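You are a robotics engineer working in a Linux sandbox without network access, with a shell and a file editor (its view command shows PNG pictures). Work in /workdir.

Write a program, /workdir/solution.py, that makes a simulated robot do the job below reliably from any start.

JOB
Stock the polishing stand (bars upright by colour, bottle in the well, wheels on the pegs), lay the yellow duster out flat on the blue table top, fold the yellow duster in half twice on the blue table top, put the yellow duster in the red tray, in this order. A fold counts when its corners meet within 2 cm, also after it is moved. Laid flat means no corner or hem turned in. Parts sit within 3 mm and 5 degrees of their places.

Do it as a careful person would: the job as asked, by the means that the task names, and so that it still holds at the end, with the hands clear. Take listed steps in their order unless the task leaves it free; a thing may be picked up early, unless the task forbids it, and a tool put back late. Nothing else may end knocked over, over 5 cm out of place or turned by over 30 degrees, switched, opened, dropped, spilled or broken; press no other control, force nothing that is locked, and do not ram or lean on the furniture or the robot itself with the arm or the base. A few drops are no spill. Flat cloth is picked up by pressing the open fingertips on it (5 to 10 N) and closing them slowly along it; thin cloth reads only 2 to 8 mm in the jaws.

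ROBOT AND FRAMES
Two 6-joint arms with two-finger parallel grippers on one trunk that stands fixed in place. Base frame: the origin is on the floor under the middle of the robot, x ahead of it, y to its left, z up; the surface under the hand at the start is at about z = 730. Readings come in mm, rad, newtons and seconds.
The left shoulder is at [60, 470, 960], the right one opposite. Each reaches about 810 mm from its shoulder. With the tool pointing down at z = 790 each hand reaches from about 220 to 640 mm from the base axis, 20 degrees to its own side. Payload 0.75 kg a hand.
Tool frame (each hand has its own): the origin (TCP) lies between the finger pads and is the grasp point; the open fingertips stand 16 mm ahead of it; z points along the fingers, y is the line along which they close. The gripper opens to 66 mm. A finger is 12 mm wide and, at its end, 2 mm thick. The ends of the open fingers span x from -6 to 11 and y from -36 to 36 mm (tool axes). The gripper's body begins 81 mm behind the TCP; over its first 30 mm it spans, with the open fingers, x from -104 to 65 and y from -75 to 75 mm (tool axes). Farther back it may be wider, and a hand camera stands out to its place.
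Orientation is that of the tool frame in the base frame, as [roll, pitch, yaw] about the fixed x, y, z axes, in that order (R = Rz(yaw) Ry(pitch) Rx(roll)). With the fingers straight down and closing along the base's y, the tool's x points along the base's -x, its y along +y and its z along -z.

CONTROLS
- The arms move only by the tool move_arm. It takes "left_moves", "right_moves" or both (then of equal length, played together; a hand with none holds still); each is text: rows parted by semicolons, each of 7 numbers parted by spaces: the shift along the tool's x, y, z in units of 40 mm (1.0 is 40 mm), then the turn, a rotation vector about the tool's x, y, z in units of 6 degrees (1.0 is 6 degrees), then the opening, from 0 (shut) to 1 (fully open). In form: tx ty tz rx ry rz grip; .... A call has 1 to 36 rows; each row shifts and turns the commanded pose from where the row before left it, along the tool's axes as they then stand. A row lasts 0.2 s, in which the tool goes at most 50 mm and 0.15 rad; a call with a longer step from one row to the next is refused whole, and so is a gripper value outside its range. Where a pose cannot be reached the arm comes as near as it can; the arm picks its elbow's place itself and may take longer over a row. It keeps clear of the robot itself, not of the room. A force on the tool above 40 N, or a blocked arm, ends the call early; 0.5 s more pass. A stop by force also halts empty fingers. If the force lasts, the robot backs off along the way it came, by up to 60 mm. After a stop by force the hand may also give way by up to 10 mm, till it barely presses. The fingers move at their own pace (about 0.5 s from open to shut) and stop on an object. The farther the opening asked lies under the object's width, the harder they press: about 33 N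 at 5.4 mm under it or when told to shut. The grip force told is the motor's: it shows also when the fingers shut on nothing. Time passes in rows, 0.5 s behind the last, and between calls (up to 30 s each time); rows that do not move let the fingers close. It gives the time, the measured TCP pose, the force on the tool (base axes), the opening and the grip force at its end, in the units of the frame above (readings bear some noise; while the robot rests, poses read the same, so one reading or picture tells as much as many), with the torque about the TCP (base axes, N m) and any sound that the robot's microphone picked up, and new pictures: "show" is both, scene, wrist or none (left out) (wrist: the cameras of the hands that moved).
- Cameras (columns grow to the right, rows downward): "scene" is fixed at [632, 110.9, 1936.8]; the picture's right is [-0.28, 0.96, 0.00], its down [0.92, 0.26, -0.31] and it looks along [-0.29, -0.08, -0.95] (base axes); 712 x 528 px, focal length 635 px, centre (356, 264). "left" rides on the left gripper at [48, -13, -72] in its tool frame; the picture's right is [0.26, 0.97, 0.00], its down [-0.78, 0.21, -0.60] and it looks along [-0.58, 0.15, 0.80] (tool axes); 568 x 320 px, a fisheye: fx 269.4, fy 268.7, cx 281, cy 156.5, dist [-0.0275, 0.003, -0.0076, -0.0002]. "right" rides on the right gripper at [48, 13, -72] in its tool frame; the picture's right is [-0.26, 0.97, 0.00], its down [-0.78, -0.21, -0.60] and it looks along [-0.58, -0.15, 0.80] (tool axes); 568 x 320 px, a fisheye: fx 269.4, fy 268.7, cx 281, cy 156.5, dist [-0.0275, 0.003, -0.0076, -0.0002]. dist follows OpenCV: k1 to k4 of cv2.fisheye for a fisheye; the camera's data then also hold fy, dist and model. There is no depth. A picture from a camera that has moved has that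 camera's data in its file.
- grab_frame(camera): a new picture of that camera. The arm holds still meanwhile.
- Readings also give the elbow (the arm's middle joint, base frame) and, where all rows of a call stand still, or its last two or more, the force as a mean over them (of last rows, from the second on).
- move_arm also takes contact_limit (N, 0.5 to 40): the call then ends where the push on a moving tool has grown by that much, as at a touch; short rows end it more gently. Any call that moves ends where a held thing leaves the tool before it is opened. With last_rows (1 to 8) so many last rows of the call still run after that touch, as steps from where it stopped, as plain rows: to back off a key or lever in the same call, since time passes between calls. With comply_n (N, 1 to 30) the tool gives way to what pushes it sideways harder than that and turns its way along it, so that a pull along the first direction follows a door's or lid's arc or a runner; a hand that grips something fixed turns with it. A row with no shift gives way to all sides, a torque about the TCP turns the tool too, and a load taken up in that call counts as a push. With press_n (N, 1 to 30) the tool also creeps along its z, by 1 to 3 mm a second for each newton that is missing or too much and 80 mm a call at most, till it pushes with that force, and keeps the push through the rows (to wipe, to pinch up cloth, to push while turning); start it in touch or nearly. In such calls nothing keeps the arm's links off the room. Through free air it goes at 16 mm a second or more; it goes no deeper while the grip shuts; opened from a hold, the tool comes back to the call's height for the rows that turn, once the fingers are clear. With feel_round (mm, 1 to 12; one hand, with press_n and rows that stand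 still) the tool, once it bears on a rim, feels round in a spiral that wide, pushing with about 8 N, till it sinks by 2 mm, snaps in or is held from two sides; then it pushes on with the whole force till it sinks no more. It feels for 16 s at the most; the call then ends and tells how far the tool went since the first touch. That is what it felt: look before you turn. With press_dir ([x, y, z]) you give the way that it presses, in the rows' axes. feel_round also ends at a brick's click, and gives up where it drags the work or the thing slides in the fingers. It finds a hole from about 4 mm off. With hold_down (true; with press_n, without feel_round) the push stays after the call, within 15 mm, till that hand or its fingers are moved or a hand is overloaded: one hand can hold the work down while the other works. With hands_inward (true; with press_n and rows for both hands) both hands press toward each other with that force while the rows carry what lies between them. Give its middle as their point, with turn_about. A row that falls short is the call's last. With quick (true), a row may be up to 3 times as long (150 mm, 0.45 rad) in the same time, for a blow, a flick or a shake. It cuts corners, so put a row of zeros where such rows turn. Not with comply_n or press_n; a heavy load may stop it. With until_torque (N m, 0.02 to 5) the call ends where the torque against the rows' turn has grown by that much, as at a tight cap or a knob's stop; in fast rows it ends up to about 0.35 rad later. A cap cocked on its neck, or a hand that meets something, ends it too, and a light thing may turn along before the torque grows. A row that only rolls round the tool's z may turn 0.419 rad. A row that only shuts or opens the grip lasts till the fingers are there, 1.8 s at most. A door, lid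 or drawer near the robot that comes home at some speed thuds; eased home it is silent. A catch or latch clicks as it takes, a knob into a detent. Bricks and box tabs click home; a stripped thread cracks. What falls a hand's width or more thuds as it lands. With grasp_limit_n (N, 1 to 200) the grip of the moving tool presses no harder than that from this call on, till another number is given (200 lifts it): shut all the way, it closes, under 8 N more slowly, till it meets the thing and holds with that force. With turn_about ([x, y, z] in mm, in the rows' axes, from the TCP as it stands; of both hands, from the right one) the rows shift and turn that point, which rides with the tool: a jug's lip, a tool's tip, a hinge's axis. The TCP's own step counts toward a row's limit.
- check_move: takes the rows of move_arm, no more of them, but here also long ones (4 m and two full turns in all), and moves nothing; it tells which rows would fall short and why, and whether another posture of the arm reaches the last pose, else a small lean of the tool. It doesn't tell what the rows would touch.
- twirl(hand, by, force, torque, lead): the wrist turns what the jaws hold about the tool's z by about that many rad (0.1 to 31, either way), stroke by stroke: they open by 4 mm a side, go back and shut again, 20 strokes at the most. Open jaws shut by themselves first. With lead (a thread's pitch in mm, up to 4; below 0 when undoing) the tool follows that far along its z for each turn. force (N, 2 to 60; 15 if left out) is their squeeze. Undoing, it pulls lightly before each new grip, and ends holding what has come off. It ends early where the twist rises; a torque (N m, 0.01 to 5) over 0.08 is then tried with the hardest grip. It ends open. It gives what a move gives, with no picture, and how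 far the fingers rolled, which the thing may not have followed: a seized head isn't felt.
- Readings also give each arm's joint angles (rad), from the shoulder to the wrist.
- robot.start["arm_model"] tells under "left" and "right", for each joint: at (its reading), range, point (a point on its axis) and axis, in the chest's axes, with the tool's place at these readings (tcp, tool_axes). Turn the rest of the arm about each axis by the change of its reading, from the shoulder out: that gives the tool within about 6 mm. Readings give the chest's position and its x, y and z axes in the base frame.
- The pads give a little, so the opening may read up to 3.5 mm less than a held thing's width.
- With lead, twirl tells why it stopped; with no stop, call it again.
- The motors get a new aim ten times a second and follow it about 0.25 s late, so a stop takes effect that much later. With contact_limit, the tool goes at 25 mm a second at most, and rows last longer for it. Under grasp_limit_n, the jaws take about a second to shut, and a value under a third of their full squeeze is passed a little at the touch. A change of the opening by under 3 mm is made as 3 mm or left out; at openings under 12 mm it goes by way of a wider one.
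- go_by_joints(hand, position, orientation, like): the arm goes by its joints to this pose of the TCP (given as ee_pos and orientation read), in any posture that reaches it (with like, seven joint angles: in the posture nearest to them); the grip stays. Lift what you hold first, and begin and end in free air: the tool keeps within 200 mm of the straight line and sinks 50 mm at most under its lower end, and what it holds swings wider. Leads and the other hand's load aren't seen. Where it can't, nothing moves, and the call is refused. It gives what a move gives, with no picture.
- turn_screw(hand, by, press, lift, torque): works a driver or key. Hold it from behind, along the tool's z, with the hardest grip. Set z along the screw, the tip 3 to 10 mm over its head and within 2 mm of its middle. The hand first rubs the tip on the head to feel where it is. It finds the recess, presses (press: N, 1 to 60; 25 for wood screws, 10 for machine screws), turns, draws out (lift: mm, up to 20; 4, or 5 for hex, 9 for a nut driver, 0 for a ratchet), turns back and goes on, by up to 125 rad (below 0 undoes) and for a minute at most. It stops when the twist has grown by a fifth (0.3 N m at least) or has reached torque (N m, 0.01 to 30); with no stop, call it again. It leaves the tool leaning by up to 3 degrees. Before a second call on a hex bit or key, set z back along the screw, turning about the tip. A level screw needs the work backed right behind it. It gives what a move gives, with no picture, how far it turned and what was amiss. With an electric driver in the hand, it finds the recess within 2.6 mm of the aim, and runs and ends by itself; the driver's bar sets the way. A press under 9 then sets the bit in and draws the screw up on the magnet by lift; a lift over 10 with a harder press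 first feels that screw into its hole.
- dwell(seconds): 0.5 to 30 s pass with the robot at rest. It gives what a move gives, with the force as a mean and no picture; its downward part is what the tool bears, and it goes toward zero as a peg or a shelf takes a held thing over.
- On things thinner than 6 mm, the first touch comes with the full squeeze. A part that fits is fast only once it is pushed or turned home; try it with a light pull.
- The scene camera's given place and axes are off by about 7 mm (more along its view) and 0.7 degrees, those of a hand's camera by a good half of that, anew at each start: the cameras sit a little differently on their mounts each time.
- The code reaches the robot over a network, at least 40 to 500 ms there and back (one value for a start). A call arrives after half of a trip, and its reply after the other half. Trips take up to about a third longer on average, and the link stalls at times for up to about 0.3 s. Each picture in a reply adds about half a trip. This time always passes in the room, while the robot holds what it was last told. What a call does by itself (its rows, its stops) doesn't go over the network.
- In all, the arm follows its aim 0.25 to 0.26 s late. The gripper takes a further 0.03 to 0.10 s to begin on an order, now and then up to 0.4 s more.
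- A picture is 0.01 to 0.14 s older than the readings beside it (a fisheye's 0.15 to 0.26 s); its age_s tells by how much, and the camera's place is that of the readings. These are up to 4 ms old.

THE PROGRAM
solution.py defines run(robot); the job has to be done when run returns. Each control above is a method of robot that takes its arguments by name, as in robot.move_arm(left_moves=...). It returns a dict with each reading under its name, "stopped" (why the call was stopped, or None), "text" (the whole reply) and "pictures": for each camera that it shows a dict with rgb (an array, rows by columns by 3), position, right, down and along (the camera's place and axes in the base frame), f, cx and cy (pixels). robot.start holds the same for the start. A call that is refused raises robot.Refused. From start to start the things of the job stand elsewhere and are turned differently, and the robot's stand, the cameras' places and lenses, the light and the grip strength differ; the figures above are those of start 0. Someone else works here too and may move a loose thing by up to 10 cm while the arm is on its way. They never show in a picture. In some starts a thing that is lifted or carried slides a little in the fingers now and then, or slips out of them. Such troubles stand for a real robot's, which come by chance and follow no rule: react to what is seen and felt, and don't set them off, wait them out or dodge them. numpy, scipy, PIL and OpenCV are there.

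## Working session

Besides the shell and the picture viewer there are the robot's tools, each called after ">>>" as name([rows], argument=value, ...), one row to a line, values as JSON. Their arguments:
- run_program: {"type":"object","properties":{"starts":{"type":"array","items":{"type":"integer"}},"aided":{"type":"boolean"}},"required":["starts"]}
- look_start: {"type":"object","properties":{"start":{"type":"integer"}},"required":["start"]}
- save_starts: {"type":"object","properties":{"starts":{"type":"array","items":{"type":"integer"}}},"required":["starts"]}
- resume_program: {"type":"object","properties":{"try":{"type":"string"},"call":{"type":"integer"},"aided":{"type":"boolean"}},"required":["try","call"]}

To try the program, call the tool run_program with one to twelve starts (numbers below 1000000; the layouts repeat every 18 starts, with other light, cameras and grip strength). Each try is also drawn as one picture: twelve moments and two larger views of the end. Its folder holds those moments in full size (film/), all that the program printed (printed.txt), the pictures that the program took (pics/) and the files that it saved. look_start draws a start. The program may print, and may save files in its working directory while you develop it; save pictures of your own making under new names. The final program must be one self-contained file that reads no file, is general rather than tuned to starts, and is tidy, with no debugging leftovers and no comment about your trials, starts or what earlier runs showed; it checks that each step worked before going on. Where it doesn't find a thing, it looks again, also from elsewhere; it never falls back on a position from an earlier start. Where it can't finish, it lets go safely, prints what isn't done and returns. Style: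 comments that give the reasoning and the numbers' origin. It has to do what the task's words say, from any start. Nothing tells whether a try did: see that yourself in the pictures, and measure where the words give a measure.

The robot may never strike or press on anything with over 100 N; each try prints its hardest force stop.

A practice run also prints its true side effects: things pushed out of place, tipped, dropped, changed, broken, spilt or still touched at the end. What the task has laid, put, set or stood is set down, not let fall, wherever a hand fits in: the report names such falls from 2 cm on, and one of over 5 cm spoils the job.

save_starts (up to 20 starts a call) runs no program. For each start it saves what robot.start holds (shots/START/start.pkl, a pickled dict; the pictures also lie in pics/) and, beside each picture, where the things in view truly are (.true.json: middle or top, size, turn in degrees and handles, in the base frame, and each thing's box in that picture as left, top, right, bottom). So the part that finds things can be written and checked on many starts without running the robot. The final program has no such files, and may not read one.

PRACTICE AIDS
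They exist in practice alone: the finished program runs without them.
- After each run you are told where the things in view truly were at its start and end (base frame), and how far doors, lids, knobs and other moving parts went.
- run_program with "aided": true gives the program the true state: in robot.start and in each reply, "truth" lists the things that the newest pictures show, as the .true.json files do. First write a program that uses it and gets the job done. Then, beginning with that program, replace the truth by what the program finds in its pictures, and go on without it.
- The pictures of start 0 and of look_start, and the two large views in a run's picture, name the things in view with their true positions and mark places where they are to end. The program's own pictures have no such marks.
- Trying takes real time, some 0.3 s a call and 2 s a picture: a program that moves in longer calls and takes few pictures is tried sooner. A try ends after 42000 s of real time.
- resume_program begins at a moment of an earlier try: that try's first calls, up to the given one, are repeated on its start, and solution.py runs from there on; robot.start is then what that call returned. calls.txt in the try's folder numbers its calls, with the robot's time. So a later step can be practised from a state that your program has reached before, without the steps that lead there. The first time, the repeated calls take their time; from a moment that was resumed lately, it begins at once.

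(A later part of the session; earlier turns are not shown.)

```bash
cd /workdir; ls runs/165_start151 | grep -v -E "^(v|ck)[0-9]"; ls runs/165_start151/film; cat runs/165_start151/printed.txt | head; grep -h "passed its limit" runs/1[0-9][0-9]_*/out.txt | wc -l;  grep -l "passed its limit" runs/1[0-9][0-9]_*/out.txt; cat dev/dry.py; cat dev/off.py
```

```text
calls.txt
film
film.png
out.txt
pics
printed.txt
solution.py
00_0s.png
01_56s.png
02_77s.png
03_130s.png
04_207s.png
05_291s.png
06_385s.png
07_499s.png
08_570s.png
09_698s.png
10_781s.png
11_870s.png
29
runs/109_start51/out.txt
runs/109_start61/out.txt
runs/114_start54/out.txt
runs/124_start71/out.txt
runs/163_start108/out.txt
runs/163_start111/out.txt
runs/163_start120/out.txt
runs/164_start128/out.txt
runs/164_start138/out.txt
runs/165_start151/out.txt
runs/165_start156/out.txt
"""dry run helpers: restore a checkpoint with a fake robot that follows paths exactly"""
from off import *
import types
def restore(path):
    w=Folder.__new__(Folder); w.left=Arm.__new__(Arm); w.right=Arm.__new__(Arm); w.arms=(w.left,w.right); w.sightings=[]
    class U(pickle.Unpickler):
        def persistent_load(s,i): return Pose(i[1],i[2]) if i[0]=='Pose' else getattr(w,i[1]) if i[0]=='Arm' else Part(i[1],Pose(i[2],i[3])) if i[0]=='Part' else None
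    d=U(open(path,'rb')).load(); w.__dict__.update(d['w'])
    for k,v in d['arms'].items(): getattr(w,k).__dict__.update(v)
    for a in w.arms: a.senses = np.where([1, 0, 0, 1, 0, 1], -np.sign(a.shoulder[1]), 1); a.strayed = False
    w.truth=d['truth']; w.log=[]
    def play(paths,openings=None,pressing=False,**o):
        for arm,path in paths.items():
            qs=np.array([arm.q]+[arm.solve(p) for p in path]); jump=np.abs(np.diff(qs,axis=0)).max()
            if jump>0.5: print('   JUMP',arm.name,jump.round(2))
            arm.read_q=arm.solve(path[-1])-arm.offset
            if openings and arm in openings: arm.width=arm.opening=max(2.5,np.atleast_1d(openings[arm])[-1])
        w.log.append(paths)
    def still(openings,rows=1,**o):
        for arm,v in openings.items(): arm.width=arm.opening=max(2.5,np.atleast_1d(v)[-1])
    w.play=play; w.hold_still=still; w.press=lambda arm,f,way: play({arm:[arm.pose.raised(-9)]})
    return w
def note(*a):
    if a[0] not in ('pressed','pinched') or (a[0]=='pressed' and VERB): print('  ',*[('%.2f'%x if isinstance(x,float) else x) for x in a])
VERB=False
lib.note=note
import traceback; lib.traceback=traceback
from lib import *
import lib,pickle,glob,sys
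sys.path.insert(0,'/workdir')
from mont import mont
np.set_printoptions(suppress=True,precision=1,linewidth=220)
def load(f):
    d=pickle.load(open(f,'rb'));L=d['lens']
    pic=dict(rgb=d['rgb'],f=L['focal'][0],fy=L['focal'][1],cx=L['centre'][0],cy=L['centre'][1],dist=L['dist'])
    v=View(pic,Pose(d['p'],d['R']));v.clear=np.unpackbits(d['clear'])[:v.clear.size].reshape(v.clear.shape)>0;v.reference=d['ref'];v.d=d;v.name=d['name'];v.truth=d['truth']
    v.hands={k:Pose(p,R) for k,(p,R,w) in d['hands'].items()}
    return v
def img(v,s=1): return cv2.resize(v.rgb.astype(np.uint8),None,fx=s,fy=s,interpolation=cv2.INTER_CUBIC)
def dots(im,px,s=1,c=(255,0,255),r=1):
    for u in np.atleast_2d(px):
        if abs(u).max()<5000: cv2.circle(im,tuple(((u+.5)*s-.5).round().astype(int).tolist()),r,c,-1)
    return im
def show(ims,cols=2,s=1,labels=None,out='/workdir/v/a.png'): mont(ims,cols,s,out,labels)
```

```bash
cd /workdir; grep -B2 -A1 "passed its limit" runs/16[34]_*/out.txt runs/1[012]*/out.txt | cut -c1-190 | head -90; cat > dev/t105.py <<'E'
from dry import *
w=restore('/workdir/runs/165_start151/ck301.pkl'); c=cloth_in(load('/workdir/runs/165_start151/v301.pkl'))
w.send=lambda *a:None
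try: w.fold_first(c)
except Lost: pass
L=None
for p in w.log[:10]:
    for a,path in p.items():
        if a is w.left: L=path[-1]
        else:
            for q in path[-4:]: print(a.name,q(PINCH),q.R[:,2].round(2),'gap',hands_gaps([L],[q]).round(),'clear',round(w.obstacles().clearance(q(hand_points(46)))),'fore',round(forearm_gap(w.left,L,q)),round(forearm_gap(w.right,q,L)),'wrists',w.left.joints_at(w.left.solve(L))[1],a.joints_at(a.solve(q))[1],a.solve(q).round(2))
    print()
E
cd dev; python3 t105.py
```

```text
runs/163_start108/out.txt-[197 374s 483w] entry [ 0.8 -0.6  0.6]
runs/163_start108/out.txt-[199 379s 489w] down [ 0.6  1.1 -1.5]
runs/163_start108/out.txt:[200 380s 490w] STOP stopped in row 1 (right hand): the force on the tool passed its limit 
runs/163_start108/out.txt-[203 383s 494w] tracked grey 0.70 1.00 [-0.6  0.3  0. ]
--
runs/163_start111/out.txt-[454 1052s 1577w] pinched left [-0.5 -0.2  2.4] [0.  0.  9.6] 2.20
runs/163_start111/out.txt-[454 1052s 1577w] run 0.00 212.24 456.06 127.77
runs/163_start111/out.txt:[456 1060s 1605w] STOP stopped in row 3 (right hand): the force on the tool passed its limit 
runs/163_start111/out.txt-[456 1060s 1605w] LOST TTWFIRL!RLILIO! ['<lambda>', 'lay_forward', 'fling', 'carry_both', 'bear']
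--
runs/163_start120/out.txt-[312 731s 1291w] = fold_second [[87, -64, 21], [90, -70, 1], [60, -79, 1], [53, -67, 1]] top 22 GAP [40 37] [160. 149.] short 31 fill 0.979 10 False
runs/163_start120/out.txt-[312 731s 1291w] CHECKPOINT 
runs/163_start120/out.txt:[315 739s 1297w] STOP stopped in row 4 (left hand): the force on the tool passed its limit a
runs/163_start120/out.txt-[318 741s 1299w] SURVEY fold_second [314, 316, 318]
--
runs/163_start120/out.txt-[665 1796s 3609w] = fold_second [[76, -78, 10], [81, -57, 8], [73, -66, 1], [67, -55, 20]] top 31 GAP [27 25] [145. 149.] short 11 fill 0.996 -1 True
runs/163_start120/out.txt-[665 1796s 3609w] CHECKPOINT 
runs/163_start120/out.txt:[670 1804s 3616w] STOP stopped in row 2 (left hand): the force on the tool passed its limit a
runs/163_start120/out.txt-[670 1804s 3616w] TEXT left hand out of reach, approached as far as the arm can: row 2 (row 2: joint 2 at its end (1 is at the shoulder); short by 16.0 mm and 0.07 
--
runs/164_start128/out.txt-[379 845s 1880w] LAYERS finish1 5,-2,2 14,-3,11 6,5,10 top 22
runs/164_start128/out.txt-[379 845s 1880w] CHECKPOINT 
runs/164_start128/out.txt:[384 854s 1891w] STOP stopped in row 1 (left hand): the force on the tool passed its limit a
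runs/164_start128/out.txt-[384 854s 1891w] unroll left [453.  432.9   2.6] [ 2.2 -1.   2.8]
--
runs/164_start128/out.txt-[391 875s 1911w] LAYERS finish2 4,-2,2 9,-9,11 -4,3,8 top 26
runs/164_start128/out.txt-[391 875s 1911w] CHECKPOINT 
runs/164_start128/out.txt:[396 884s 1922w] STOP stopped in row 2 (left hand): the force on the tool passed its limit a
runs/164_start128/out.txt-[396 884s 1922w] unroll left [411.5 435.    2.9] [ 1.1 -0.1  1.4]
--
runs/164_start138/out.txt-[359 814s 1726w] LAYERS finish0 1,0,1 3,-4,12 0,21,7 top 20
runs/164_start138/out.txt-[359 814s 1726w] CHECKPOINT 
runs/164_start138/out.txt:[364 824s 1738w] STOP stopped in row 2 (left hand): the force on the tool passed its limit a
runs/164_start138/out.txt-[364 824s 1738w] unroll left [363.7 401.5   3.1] [ 3.2 -2.6  2.5]
--
runs/109_start51/out.txt-[169 301s 323w] entry [-0.9 -0.8 -1. ]
runs/109_start51/out.txt-[171 306s 329w] down [ 0.5  1.1 -1.9]
runs/109_start51/out.txt:[172 307s 329w] STOP stopped in row 1 (right hand): the force on the tool passed its limit 
runs/109_start51/out.txt-[175 310s 333w] tracked grey 0.78 1.00 [0.2 0.8 0. ]
--
runs/109_start61/out.txt-[747 1430s 1253w] pressed left [418.5 -35.2 733. ] [ 1.3 -3.2  3. ] [-3.2  5.3  6.9] heading -56.20 lean 12.00
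runs/109_start61/out.txt-[748 1438s 1271w] pinched left [ 4.6 -3.1  3.1] [-5.   9.2  8.7] 2.90
runs/109_start61/out.txt:[750 1449s 1311w] STOP stopped in row 20 (left hand): the force on the tool passed its limit 
runs/109_start61/out.txt-[750 1449s 1311w] LOST T! ['<lambda>', 'trail', 'lay_trail', 'carry', 'bear']
--
runs/109_start61/out.txt-[758 1468s 1336w] pressed left [328.3  39.7 733.1] [ 3.2 -3.   3.1] [-5.3  7.4  8.9] heading 56.76 lean 0.00
runs/109_start61/out.txt-[759 1471s 1348w] pinched left [ 3.7 -4.8  3.7] [-1.1  0.9  7.7] 3.80
runs/109_start61/out.txt:[764 1488s 1399w] STOP stopped in row 3 (left hand): the force on the tool passed its limit a
runs/109_start61/out.txt-[765 1488s 1400w] SPREAD? CLOTH [[445, 62, 1], [417, -46, 3], [407, 166, 36], [493, 189, 1]] top 50.00 open 0.31
--
runs/109_start61/out.txt-[777 1519s 1444w] pressed left [342.  190.6 731.4] [ 0.2 -0.1  1.4] [-1.6  2.2 11.1] heading 2.38 lean 0.00
runs/109_start61/out.txt-[778 1526s 1463w] pinched left [ 0.2 -0.2  1.4] [-2.5  1.6  8.4] 2.70
runs/109_start61/out.txt:[783 1543s 1497w] STOP stopped in row 5 (left hand): the force on the tool passed its limit a
runs/109_start61/out.txt-[784 1543s 1497w] SPREAD? CLOTH [[445, 62, 1], [417, -46, 3], [407, 166, 36], [493, 189, 1]] top 50.00 open 0.31
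--
runs/109_start61/out.txt-[799 1586s 1591w] pressed left [592.7 141.4 734.5] [ 3.7 -4.1  4.4] [-7.3  4.4  8.8] heading -5.18 lean 30.00
runs/109_start61/out.txt-[800 1593s 1627w] pinched left [ 5.8 -6.2  4.3] [-6.   4.7  9.2] 3.00
runs/109_start61/out.txt:[801 1596s 1640w] STOP stopped in row 7 (left hand): the force on the tool passed its limit a
runs/109_start61/out.txt-[801 1596s 1640w] LOST T!TRTTT! ['<lambda>', 'trail', 'lay_trail', 'carry', 'bear']
--
runs/109_start61/out.txt-[837 1706s 1898w] pressed left [305.1 201.9 732. ] [0.5 0.3 2. ] [-1.4  2.5 11.9] heading -12.60 lean 0.00
runs/109_start61/out.txt-[838 1709s 1905w] pinched left [ 0.1 -1.   2.4] [-1.4  0.7  9.8] 9.30
runs/109_start61/out.txt:[843 1726s 1946w] STOP stopped in row 4 (left hand): the force on the tool passed its limit a
runs/109_start61/out.txt-[844 1726s 1946w] SPREAD? CLOTH [[445, 62, 1], [417, -46, 3], [407, 166, 36], [493, 189, 1]] top 50.00 open 0.31
--
runs/109_start61/out.txt-[848 1735s 1959w] pressed left [308.2  29.  732.1] [ 2.4 -2.3  2.2] [-4.4  7.  10.7] heading 13.25 lean 0.00
runs/109_start61/out.txt-[849 1742s 1979w] pinched left [ 2.6 -4.8  2.6] [-2.1  2.6  8.1] 4.50
runs/109_start61/out.txt:[854 1759s 2030w] STOP stopped in row 5 (left hand): the force on the tool passed its limit a
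runs/109_start61/out.txt-[855 1759s 2031w] SPREAD? CLOTH [[445, 62, 1], [417, -46, 3], [407, 166, 36], [493, 189, 1]] top 50.00 open 0.31
--
runs/109_start61/out.txt-[872 1808s 2173w] CHECKPOINT 
runs/109_start61/out.txt-[872 1808s 2173w] DOING T!TRTTT!TWTTWT
runs/109_start61/out.txt:[873 1814s 2176w] STOP stopped in row 19 (left hand): the force on the tool passed its limit 
runs/109_start61/out.txt-[876 1819s 2184w] pressed left [513.  141.8 731.1] [ 4.  -2.6  1.1] [-7.2  5.8 10.4] heading -9.95 lean 0.00
runs/109_start61/out.txt-[877 1827s 2210w] pinched left [ 4.3 -7.1  1.3] [-5.6  3.8  7.7] 3.50
runs/109_start61/out.txt:[878 1830s 2223w] STOP stopped in row 12 (left hand): the force on the tool passed its limit 
runs/109_start61/out.txt-[878 1830s 2223w] LOST T!TRTTT!TWTTWT! ['<lambda>', 'trail', 'lay_trail', 'carry', 'bear']
--
runs/109_start61/out.txt-[888 1860s 2276w] pressed left [375.6 -28.5 732.9] [ 1.3 -0.8  2.9] [-3.5  7.  10.1] heading -161.96 lean 6.00
runs/109_start61/out.txt-[889 1868s 2296w] pinched left [ 1.8 -1.8  3.1] [-4.   5.2  9.5] 2.70
runs/109_start61/out.txt:[891 1878s 2331w] STOP stopped in row 17 (left hand): the force on the tool passed its limit 
runs/109_start61/out.txt-[891 1878s 2331w] LOST T!TRTTT!TWTTWT!T! ['<lambda>', 'trail', 'lay_trail', 'carry', 'bear']
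--
runs/109_start61/out.txt-[1017 2252s 3117w] pressed left [419.  329.2 737.4] [ 1.8 -1.7  7.4] [-1.   0.5  9. ] heading -170.18 lean 0.00
runs/109_start61/out.txt-[1018 2255s 3136w] pinched left [ 2.7 -0.9  7.3] [-0.7  0.2  8.1] 8.80
runs/109_start61/out.txt:[1023 2272s 3188w] STOP stopped in row 3 (left hand): the force on the tool passed its limit a
runs/109_start61/out.txt-[1024 2272s 3188w] SPREAD? CLOTH [[445, 62, 1], [417, -46, 3], [407, 166, 36], [493, 189, 1]] top 50.00 open 0.31
--
runs/109_start61/out.txt-[1071 2428s 3532w] CHECKPOINT 
runs/109_start61/out.txt-[1071 2428s 3532w] DOING TW!W!TT
   pinched both 46.00 46.00




right [ 391.9 -131.4  824. ] [-0.  -0.3 -1. ] gap [[80.]] clear 35 fore 172 220 wrists [389.9 185.5 945.7] [ 399.8  -69.5 1030.6] [ 0.9  0.7  1.2 -0.1  1.4 -0.5]
right [ 400.1 -100.2  815.9] [-0.  -0.3 -1. ] gap [[49.]] clear 32 fore 144 190 wrists [389.9 185.5 945.7] [ 402.2  -34.6 1021.4] [ 0.9  0.9  1.  -0.2  1.5 -0.6]
right [408.3 -69.  807.7] [ 0.  -0.3 -0.9] gap [[19.]] clear 55 fore 116 163 wrists [389.9 185.5 945.7] [ 404.2   -0.3 1012.2] [ 0.9  1.   0.7 -0.2  1.6 -0.7]
right [411.  -58.6 805. ] [ 0.  -0.3 -0.9] gap [[8.]] clear 63 fore 107 155 wrists [389.9 185.5 945.7] [ 404.7   11.  1009.1] [ 0.9  1.1  0.6 -0.2  1.7 -0.7]

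right [411.9 -67.8 776.5] [ 0.  -0.3 -0.9] gap [[10.]] clear 36 fore 128 136 wrists [389.9 185.5 945.7] [405.6   1.8 980.6] [ 0.9  1.1  0.7 -0.2  1.6 -0.7]
right [412.2 -71.7 764.3] [ 0.  -0.3 -0.9] gap [[12.]] clear 27 fore 138 129 wrists [389.9 185.5 945.7] [405.9  -2.1 968.4] [ 0.9  1.1  0.8 -0.2  1.5 -0.7]
right [412.6 -75.7 752.1] [ 0.  -0.3 -0.9] gap [[16.]] clear 21 fore 149 123 wrists [389.9 185.5 945.7] [406.3  -6.1 956.2] [ 0.9  1.1  0.8 -0.2  1.5 -0.7]
right [412.7 -77.  748. ] [ 0.  -0.3 -0.9] gap [[18.]] clear 20 fore 152 121 wrists [389.9 185.5 945.7] [406.4  -7.4 952.1] [ 0.9  1.1  0.8 -0.2  1.5 -0.7]

right [413.2 -82.8 739. ] [ 0.  -0.3 -0.9] gap [[24.]] clear 14 fore 163 120 wrists [389.9 185.5 945.7] [406.9 -13.2 943.1] [ 0.9  1.1  0.8 -0.2  1.4 -0.7]

right [413.2 -82.8 730. ] [ 0.  -0.3 -0.9] gap [[24.]] clear 14 fore 169 114 wrists [389.9 185.5 945.7] [406.9 -13.2 934.1] [ 0.9  1.1  0.8 -0.2  1.4 -0.7]
```

View /workdir/runs/165_start151/film/10_781s.png

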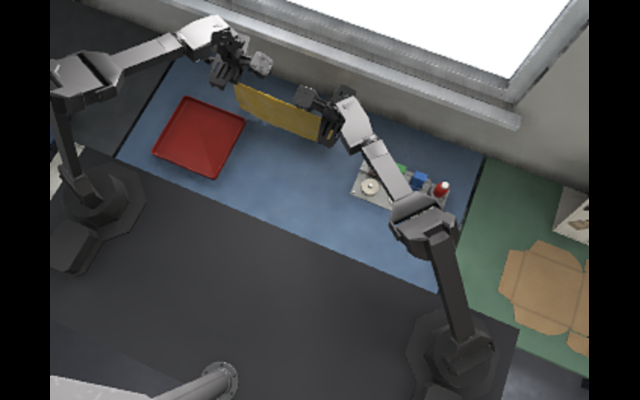

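```bash
cd /workdir/dev; cat sq.py; python3 sq.py 7 2.0 165_start147 165_start152 165_start146
```

```text
"""sq.py cols res run_startN[:from:to] ... : spreading states with the pinches that followed"""
from sv import *
ims=[];labels=[]; res=float(sys.argv[2]); num=lambda s:[float(x) for x in re.findall(r'-?\d+\.?\d*',s)]
for a in sys.argv[3:]:
    a=a.split(':'); d='/workdir/runs/'+a[0]; blocks=re.split(r'(?=\[\d+ \S+ \S+\] SPREAD\?)',open(d+'/out.txt').read())[1:]
    for b in blocks[int(a[1]) if len(a)>1 else 1:int(a[2]) if len(a)>2 else 99]:
        b=b.split('] FLAT')[0]; n=int(b[1:].split()[0]); v=load(d+'/v%03d.pkl'%n); im=topview(v,res,marks=False).astype(float); im=np.ascontiguousarray((im*235/np.percentile(im,99)).clip(0,255).astype(np.uint8)); ty=v.d['given']['table'][1]
        U=lambda q:(int((q[1]-ty+210)/res),int((q[0]-190)/res))
        for t in v.truth:
            if t['name']=='yellow duster':
                for k,c in enumerate(t['own_corners']): u=U(v.lift(v.project(np.array(c)),2)); cv2.circle(im,u,2,(255,0,255),-1); cv2.putText(im,'%d:%d'%(k,c[2]-730),(u[0]+3,u[1]-3),0,.3,(200,0,200),1)
        for l in b.split('\n'):
            if '] pressed' in l: cv2.circle(im,U(num(l.split('pressed')[1])),4,(255,0,0) if 'left' in l else (0,130,0),1)
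        m=re.search(r'DOING (\S+)',b); ims.append(im); labels.append(a[0].split('start')[1]+' %d '%n+(m.group(1)[-1] if m else '')+'!'*('LOST' in b))
show(ims,int(sys.argv[1]),1,labels)
```

View /workdir/v/a.png

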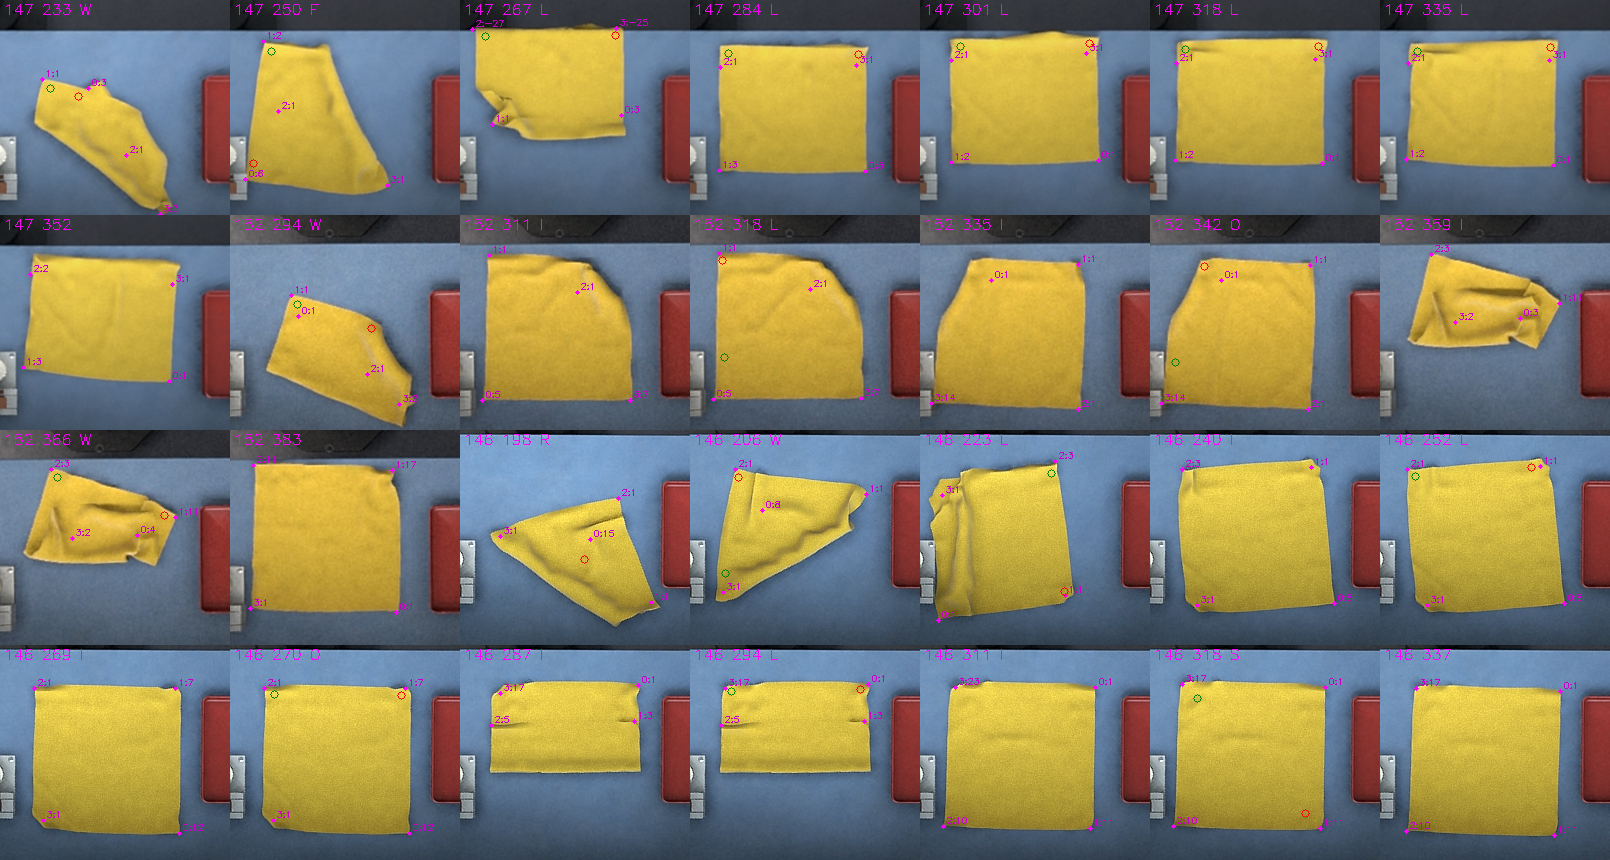

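```bash
cd /workdir/sim; cat > r7.py <<'E'
"""fold 1 with standing near corners"""
import r5
from r5 import *
LAYS.update({
 'step':[(155,H+14,25),(155,H-7,25),None,(145,118,25),(85,112,25),(55,92,25),(25,60,25),(3,25,25),(0,20,25)],
 'long':[(215,H+14,25),(215,H-7,25),None,(170,120,25),(100,105,25),(61,81,25),(28,48,25),(3,23,25),(0,20,25)],
 'long2':[(215,H+14,25),(215,H-7,25),None,(180,110,25),(100,90,25),(61,70,25),(28,45,25),(3,23,25),(0,20,25)],
 'ramp':[(215,H+14,25),(215,H-7,25),None,(100,90,25),(28,45,25),(3,23,25),(0,20,25)],
 'low':[(215,H+14,25),(215,H-7,25),None,(170,100,25),(120,50,25),(60,30,25),(0,20,25)],
 'high':[(155,H+14,25),(155,H-7,25),None,(145,112,25),(60,102,25),(25,65,25),(3,25,25),(0,20,25)],
 })
_h=r5.hung
def hung(k):
    r,P=_h(k); g=np.random.default_rng(k+99); kind=1+(k//2)%2; ang=g.uniform(70,100); idx=[0,N*(N-1),N*N-1,N-1]
    c=[c for c in (1,3) if r.F[idx[c],0]<0][0]; r.crease(c,kind,SIGN*ang); r.s.P['air']=15; r.s.row({},0.6); r.s.P['air']=.5
    X=r.s.X(); P['c']='%s kind %d ang %d out %d c %d'%('L4' if r.F[idx[c],1]>0 else 'L1',kind,ang,X[idx[c],0]-r.end[0]-70,P['c']); return r,P
SIGN=1
r5.hung=hung
if __name__=='__main__':
    film=[] if len(sys.argv)>3 else None
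    for k in eval(sys.argv[1]):
        o=[trial(k,n,film) for n in sys.argv[2].split(',')]; P=o[0][0]; print(k,P['c'],P['mut'],P['mur'],' | '.join(x[1] for x in o),round(time.time()-T0),flush=True)
    if film: show(film,10,.5,out='/workdir/v/%s.png'%sys.argv[3])
E
(timeout 560 python3 r7.py "range(0,12,2)" now,step,high,long,ramp > a.txt &  timeout 560 python3 r7.py "range(1,12,2)" now,step,high,long,ramp > b.txt; wait); cat a.txt b.txt
```

```text
0 L4 kind 1 ang 85 out -12 c 17 0.92 0.37 now R 4,-3,2 L 8,-2,2 | step R 4,-2,2 L 9,-3,3 | high R 5,-2,2 L 18,-1,15 | long R 3,-2,2 L 7,-2,2 | ramp R 4,-2,2 L 6,-2,2 29
2 L4 kind 2 ang 98 out -20 c 17 0.73 0.72 now R 4,-2,2 L 38,14,9 | step R 5,-2,2 L 55,18,25 | high R 7,-1,1 L 56,19,25 | long R 4,-2,2 L 6,-2,2 | ramp R 4,-2,2 L 6,-2,2 59
4 L4 kind 1 ang 79 out -13 c 18 1.07 0.79 now R 4,-3,1 L 13,2,20 | step R 4,-2,1 L 8,-3,11 | high R 6,-2,1 L 13,2,19 | long R 4,-2,1 L 10,1,17 | ramp R 3,-3,1 L 7,-3,7 88
6 L4 kind 2 ang 89 out -21 c 17 0.87 0.52 now R 4,-3,2 L 53,21,23 | step R 5,-2,2 L 55,21,23 | high R 6,-2,2 L 56,22,23 | long R 4,-3,2 L 8,-3,4 | ramp R 3,-2,2 L 8,-3,3 116
8 L4 kind 1 ang 89 out -16 c 21 0.76 0.49 now R 5,-2,2 L 11,-8,29 | step R 5,-2,2 L 17,-3,29 | high R 5,-2,2 L 20,5,28 | long R 5,-1,2 L 11,-9,30 | ramp R 4,-2,2 L 14,4,21 142
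10 L4 kind 2 ang 86 out -19 c 16 1.08 0.72 now R 4,-3,2 L 11,0,19 | step R 4,-3,2 L 11,-3,11 | high R 4,-3,2 L 14,-1,13 | long R 3,-3,2 L 7,-3,1 | ramp R 3,-3,2 L 6,-2,1 172
1 L1 kind 1 ang 95 out -19 c 21 0.86 0.41 now R 29,-23,0 L 4,1,1 | step R 5,0,3 L 4,0,0 | high R 6,-2,3 L 7,0,0 | long R 6,0,3 L 8,-5,14 | ramp R 6,0,3 L 7,-5,13 30
3 L1 kind 2 ang 74 out -17 c 16 0.64 0.71 now R 5,0,1 L 3,1,1 | step R 5,-1,1 L 5,0,1 | high R 31,-24,0 L 5,0,0 | long R 5,0,1 L 2,1,2 | ramp R 5,0,1 L 3,2,1 59
5 L1 kind 1 ang 95 out -15 c 20 1.0 0.58 now R 28,-23,0 L 3,1,2 | step R 29,-24,0 L 4,2,3 | high R 29,-24,0 L 6,1,2 | long R 6,0,3 L 4,2,2 | ramp R 6,0,3 L 3,2,2 85
7 L1 kind 2 ang 99 out -21 c 20 0.91 0.7 now R 4,-1,1 L 4,0,2 | step R 54,-47,0 L 5,0,2 | high R 5,-2,1 L 8,0,1 | long R 5,0,1 L 3,2,2 | ramp R 5,0,1 L 3,2,2 112
9 L1 kind 1 ang 95 out -12 c 17 1.04 0.62 now R 29,-23,0 L 4,0,1 | step R 29,-23,0 L 5,0,1 | high R 29,-24,0 L 6,0,0 | long R 5,1,2 L 3,2,1 | ramp R 4,0,2 L 2,-3,6 137
11 L1 kind 2 ang 97 out -21 c 18 0.66 0.62 now R 54,-47,0 L 3,2,3 | step R 5,0,1 L 5,1,2 | high R 11,-20,15 L 6,1,2 | long R 55,-47,0 L 3,2,2 | ramp R 54,-48,0 L 2,0,2 165
```

```bash
cd /workdir/sim; python3 - <<'E'
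s=open('r7.py').read()
s=s.replace("_h=r5.hung","""for n in (155,185,215,250):
    LAYS['a%d'%n]=[(n,H+14,25),(n,H-9,25),None,(50,92,25),(22,56,25),(3,24,25),(0,20,25)]
    LAYS['b%d'%n]=[(n,H+14,25),(n,H-9,25),None,(36,74,25),(18,50,25),(3,24,25),(0,20,25)]
_h=r5.hung""")
open('r7.py','w').write(s)
E
V=a155,b155,a185,b185,a215,b215,b250; (timeout 560 python3 r7.py "range(0,16,2)" $V > a.txt &  timeout 560 python3 r7.py "range(1,16,2)" $V > b.txt; wait); sed 's/R [-0-9,]* //g' a.txt; sed 's/ L [-0-9,]*//g'  b.txt
```

```text
0 L4 kind 1 ang 85 out -12 c 17 0.92 0.37 a155 L 11,-3,3 | b155 L 9,-3,4 | a185 L 10,-4,3 | b185 L 9,-3,2 | a215 L 18,-1,16 | b215 L 21,0,19 | b250 L 20,5,20 36
2 L4 kind 2 ang 98 out -20 c 17 0.73 0.72 a155 L 32,-2,25 | b155 L 54,21,24 | a185 L 11,-4,2 | b185 L 10,-4,2 | a215 L 12,-4,5 | b215 L 9,-5,2 | b250 L 8,-3,2 67
4 L4 kind 1 ang 79 out -13 c 18 1.07 0.79 a155 L 11,-1,15 | b155 L 7,-3,8 | a185 L 11,0,15 | b185 L 13,3,20 | a215 L 9,1,15 | b215 L 17,6,19 | b250 L 17,4,19 101
6 L4 kind 2 ang 89 out -21 c 17 0.87 0.52 a155 L 57,22,23 | b155 L 54,23,23 | a185 L 15,4,17 | b185 L 13,0,14 | a215 L 15,5,16 | b215 L 13,0,14 | b250 L 12,-1,14 140
8 L4 kind 1 ang 89 out -16 c 21 0.76 0.49 a155 L 18,-2,29 | b155 L 12,-10,30 | a185 L 18,-3,29 | b185 L 17,-6,30 | a215 L 18,-4,29 | b215 L 12,-11,29 | b250 L 12,-11,30 171
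10 L4 kind 2 ang 86 out -19 c 16 1.08 0.72 a155 L 15,0,16 | b155 L 11,-4,8 | a185 L 14,-1,13 | b185 L 9,-4,7 | a215 L 13,0,14 | b215 L 11,-1,13 | b250 L 9,0,16 205
12 L4 kind 1 ang 74 out -14 c 21 0.73 0.44 a155 L 20,8,22 | b155 L 16,0,17 | a185 L 24,1,27 | b185 L 16,5,21 | a215 L 18,7,22 | b215 L 18,0,27 | b250 L 19,-3,28 241
14 L4 kind 2 ang 72 out -15 c 17 1.02 0.67 a155 L 16,9,20 | b155 L 15,5,21 | a185 L 14,7,21 | b185 L 11,4,19 | a215 L 10,4,17 | b215 L 19,0,24 | b250 L 10,4,20 280
1 L1 kind 1 ang 95 out -19 c 21 0.86 0.41 a155 R 30,-24,0 | b155 R 30,-24,0 | a185 R 30,-24,0 | b185 R 30,-24,0 | a215 R 6,-1,3 | b215 R 6,0,3 | b250 R 6,0,3 36
3 L1 kind 2 ang 74 out -17 c 16 0.64 0.71 a155 R 6,0,1 | b155 R 4,-1,1 | a185 R 5,-1,1 | b185 R 5,0,1 | a215 R 5,0,1 | b215 R 5,0,1 | b250 R 5,0,1 67
5 L1 kind 1 ang 95 out -15 c 20 1.0 0.58 a155 R 29,-23,0 | b155 R 29,-23,0 | a185 R 5,-1,3 | b185 R 5,0,4 | a215 R 5,-1,3 | b215 R 6,0,3 | b250 R 5,-1,4 101
7 L1 kind 2 ang 99 out -21 c 20 0.91 0.7 a155 R 5,-2,1 | b155 R 30,-24,0 | a185 R 5,-1,1 | b185 R 5,0,1 | a215 R 5,-1,1 | b215 R 5,0,1 | b250 R 5,0,1 136
9 L1 kind 1 ang 95 out -12 c 17 1.04 0.62 a155 R 29,-23,0 | b155 R 29,-24,0 | a185 R 5,0,2 | b185 R 4,0,2 | a215 R 5,0,2 | b215 R 5,0,2 | b250 R 5,0,2 169
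11 L1 kind 2 ang 97 out -21 c 18 0.66 0.62 a155 R 54,-48,0 | b155 R 55,-48,0 | a185 R 56,-48,0 | b185 R 54,-47,0 | a215 R 55,-48,0 | b215 R 54,-47,0 | b250 R 54,-47,0 201
13 L1 kind 1 ang 73 out -10 c 20 1.03 0.71 a155 R 4,0,4 | b155 R 4,0,4 | a185 R 6,0,3 | b185 R 5,0,4 | a215 R 5,0,3 | b215 R 6,0,3 | b250 R 5,0,3 232
15 L1 kind 2 ang 91 out -25 c 20 0.95 0.5 a155 R 30,-24,3 | b155 R 54,-47,0 | a185 R 5,0,1 | b185 R 30,-24,2 | a215 R 5,-1,1 | b215 R 5,-1,1 | b250 R 5,0,1 267
```

```bash
cd /workdir/dev; cat sv.py | head -30; cat tv.py | head; grep -h "= _ordered" ../runs/165_*/out.txt ../runs/164_*/out.txt| cut -c1-150
```

```text
"""python3 dev/sv.py cols res run:num,num|all|tag=a,b ... : top-view crops (scene), true corners marked; tags come from out.txt"""
import sys,re,os; sys.path.insert(0,'/workdir/dev')
from off import *
def topview(v,res=1.2,h=2,marks=True):
    tx,ty=v.d['given']['table'][:2]
    xs=np.arange(190,620,res); ys=np.arange(ty-210,ty+250,res)+float(os.environ.get("DY",0))
    P=np.stack([*np.meshgrid(xs,ys,indexing='ij'),np.full((len(xs),len(ys)),730.+h)],-1)
    px=v.project(P).astype(np.float32)
    im=cv2.remap(v.rgb.astype(np.uint8),px[...,0],px[...,1],cv2.INTER_CUBIC)
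    if marks:
        for t in v.truth or []:
            if t['name']=='yellow duster':
                for k,c in enumerate(t['own_corners']):
                    q=v.lift(v.project(np.array(c)),h); u=(int((q[1]-ys[0])/res),int((q[0]-xs[0])/res))
                    cv2.circle(im,u,2,(255,0,255),-1); cv2.putText(im,'%d:%d'%(k,c[2]-730),(u[0]+4,u[1]-3),0,.35,(255,0,255),1)
    return im
if __name__=='__main__':
    ims=[];labels=[]
    for a in sys.argv[3:]:
        run,nums=a.split(':')
        for d in sorted(glob.glob('/workdir/runs/%s'%run) or glob.glob('/workdir/runs/%s*'%run)):
            if nums.startswith('tag='):
                ns=[int(l[1:].split()[0]) for l in open(d+'/out.txt') if re.search(r'\] (%s)\S* CLOTH'%nums[4:].replace(',','|'),l)]
                have=[int(f[-7:-4]) for f in glob.glob(d+'/v*.pkl')]
                fs=[d+'/v%03d.pkl'%max(h for h in have if h<=n) for n in ns]
            else: fs=sorted(glob.glob(d+'/v*.pkl')) if nums=='all' else [d+'/v%03d.pkl'%int(n) for n in nums.split(',')]
            for f in fs:
                v=load(f); labels.append(d.split('start')[-1]+' '+f[-7:-4]); res=float(sys.argv[2])
                ims.append(topview(v,res) if v.name=='scene' else cv2.resize(img(v),None,fx=460/res/568,fy=460/res/568,interpolation=cv2.INTER_AREA))
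    show(ims,int(sys.argv[1]),1,labels)
"""python3 dev/tv.py cols res x0,x1 half_y run:nums ... : top views centred on the cloth, true corners marked"""
import sys,re,os; sys.path.insert(0,'/workdir/dev')
from off import *
def topview(v,res,hx,hy,h=2,centre=None):
    t=[t for t in v.truth or [] if t['name']=='yellow duster']
    c=np.array(t[0]['own_corners']) if t else None
    m=cloth_in(v).frame()[0] if centre is None else centre
    xs=np.arange(-hx,hx,res)+m[0]; ys=np.arange(-hy,hy,res)+m[1]
    P=np.stack([*np.meshgrid(xs,ys,indexing='ij'),np.full((len(xs),len(ys)),730.+h)],-1)
    px=v.project(P).astype(np.float32)
[272 651s 886w] = _ordered [[71, -141, 1], [68, 128, 42], [70, 128, 44], [73, -141, 1]] top 45 GAP [(3, 2), (2, 2)] [150. 290.] short 9 fill 0.997 1 T
[355 929s 1649w] = _ordered [[64, 144, 29], [70, 133, 40], [74, -149, 6], [42, -112, 4]] top 44 GAP [(17, 13), (49, 49)] [148. 294.] short 10 fill 0.9
[319 800s 1368w] = _ordered [[68, 137, 35], [58, -142, 25], [67, -146, 7], [67, 132, 28]] top 40 GAP [(21, 10), (9, 5)] [142. 301.] short 14 fill 0.99
[267 642s 884w] = _ordered [[70, -137, 1], [65, 136, 40], [71, 137, 40], [71, -135, 3]] top 43 GAP [(6, 6), (3, 2)] [149. 280.] short 4 fill 0.995 1 F
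[240 556s 717w] = _ordered [[78, -145, 3], [78, 137, 37], [73, 141, 26], [70, -141, 2]] top 40 GAP [(13, 6), (9, 9)] [150. 292.] short 6 fill 0.999 2 
[363 820s 1549w] = _ordered [[63, -145, 9], [54, -103, 1], [67, 130, 41], [73, 116, 38]] top 41 GAP [(44, 43), (16, 15)] [146. 291.] short 14 fill 0.9
[481 1004s 1738w] = _ordered [[77, -143, 5], [45, -158, 1], [73, 121, 31], [68, 137, 18]] top 35 GAP [(36, 36), (21, 17)] [149. 290.] short 15 fill 1.
[267 632s 1397w] = _ordered [[76, 140, 35], [69, -145, 17], [67, -144, 1], [69, 133, 30]] top 41 GAP [(16, 2), (11, 10)] [148. 296.] short 9 fill 0.99
[338 764s 1679w] = _ordered [[73, 131, 16], [8, 127, 25], [65, -144, 1], [72, -142, 5]] top 42 GAP [(65, 64), (9, 8)] [147. 291.] short 12 fill 0.973 
[356 760s 1333w] = _ordered [[150, -79, 1], [113, -182, 3], [79, -46, 34], [206, 62, 1]] top 45 GAP [(109, 109), (85, 78)] [149. 295.] short 5 fill 1.
[274 601s 1305w] = _ordered [[64, 137, 25], [54, 138, 23], [67, -148, 1], [65, -151, 14]] top 42 GAP [(10, 10), (13, 4)] [146. 299.] short 3 fill 1.00
[323 644s 1238w] = _ordered [[66, -140, 1], [45, 121, 43], [74, 134, 48], [74, -146, 3]] top 53 GAP [(33, 32), (10, 10)] [148. 292.] short 6 fill 0.98
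[336 762s 1670w] = _ordered [[53, -153, 1], [64, -142, 1], [66, 137, 35], [63, 129, 28]] top 41 GAP [(16, 16), (11, 8)] [147. 309.] short 14 fill 0.99
[327 746s 1589w] = _ordered [[83, 136, 39], [77, 131, 35], [74, -147, 1], [74, -137, 3]] top 43 GAP [(9, 8), (10, 10)] [148. 293.] short 6 fill 0.996 
```

```bash
cd /workdir/dev; cat > t106.py <<'E'
"""strips after F1, left end"""
from off import *
import re
ims=[];labels=[]
for d in sorted(glob.glob('/workdir/runs/%s_*'%sys.argv[1])):
    for l in open(d+'/out.txt'):
        if re.search('= (fold_first|_ordered)',l):
            v=load(d+'/v%03d.pkl'%int(l[1:].split()[0])); tx,ty=v.d['given']['table'][:2]; res=.7; x0=max(322,tx-143)-25
            xs=np.arange(x0,x0+200,res); ys=np.arange(ty+90,ty+250,res); P=np.stack([*np.meshgrid(xs,ys,indexing='ij'),np.full((len(xs),len(ys)),757.)],-1); px=v.project(P).astype(np.float32)
            im=cv2.remap(v.rgb.astype(np.float32),px[...,0],px[...,1],cv2.INTER_CUBIC); im=np.ascontiguousarray((im*240/np.percentile(im,99.5)).clip(0,255).astype(np.uint8))
            for t in v.truth:
                if t['name']=='yellow duster':
                    for k,c in enumerate(t['own_corners']):
                        q=v.lift(v.project(np.array(c)),27); u=(int((q[1]-ys[0])/res),int((q[0]-xs[0])/res)); cv2.circle(im,u,2,(255,0,255),-1)
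                        if c[1]>ty+100: cv2.putText(im,'y%d z%d'%(c[1]-ty-190,c[2]-730),(5,250+12*(k%2)),0,.4,(0,0,0),1)
            ims.append(im); labels.append(d.split('start')[1]); break
show(ims,7,1,labels)
E
python3 t106.py "16[45]"
```

```text
(no output)
```

View /workdir/v/a.png

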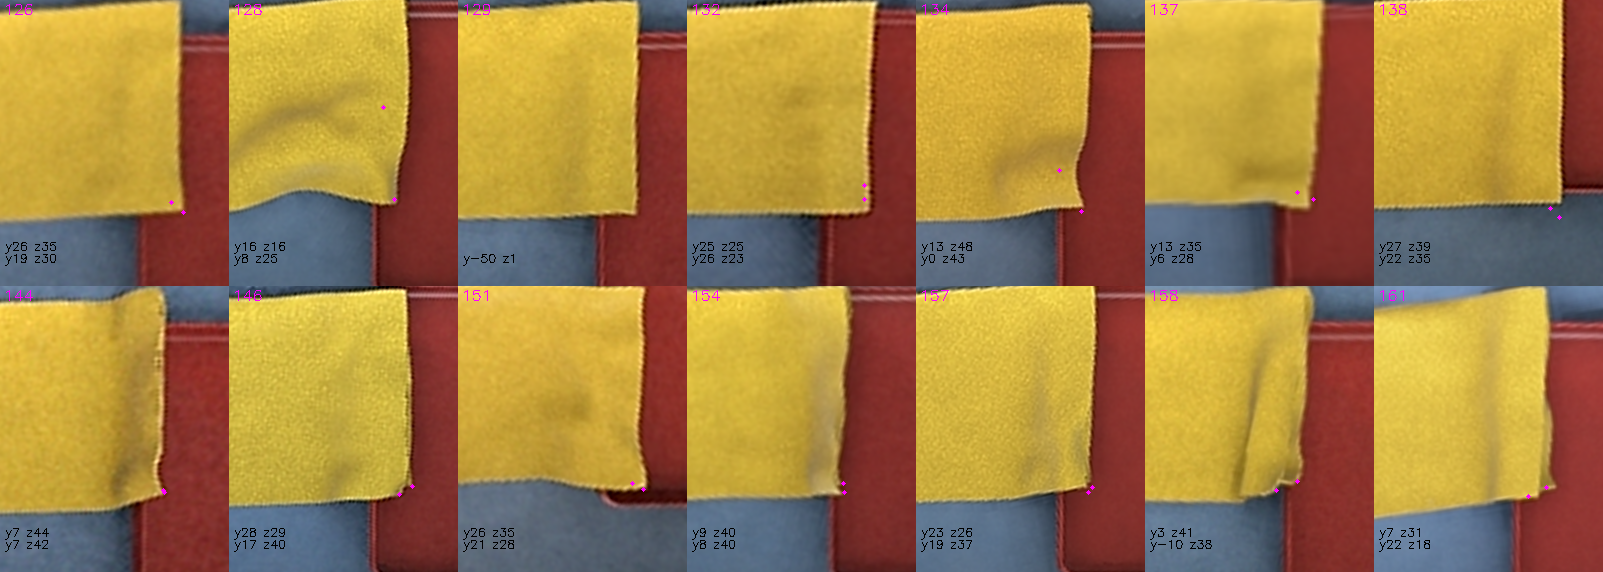

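```bash
cd /workdir/dev; python3 sq.py 8 2.3 165_start145 165_start148 165_start158:1:10 165_start161:1:11
```

```text
(no output)
```

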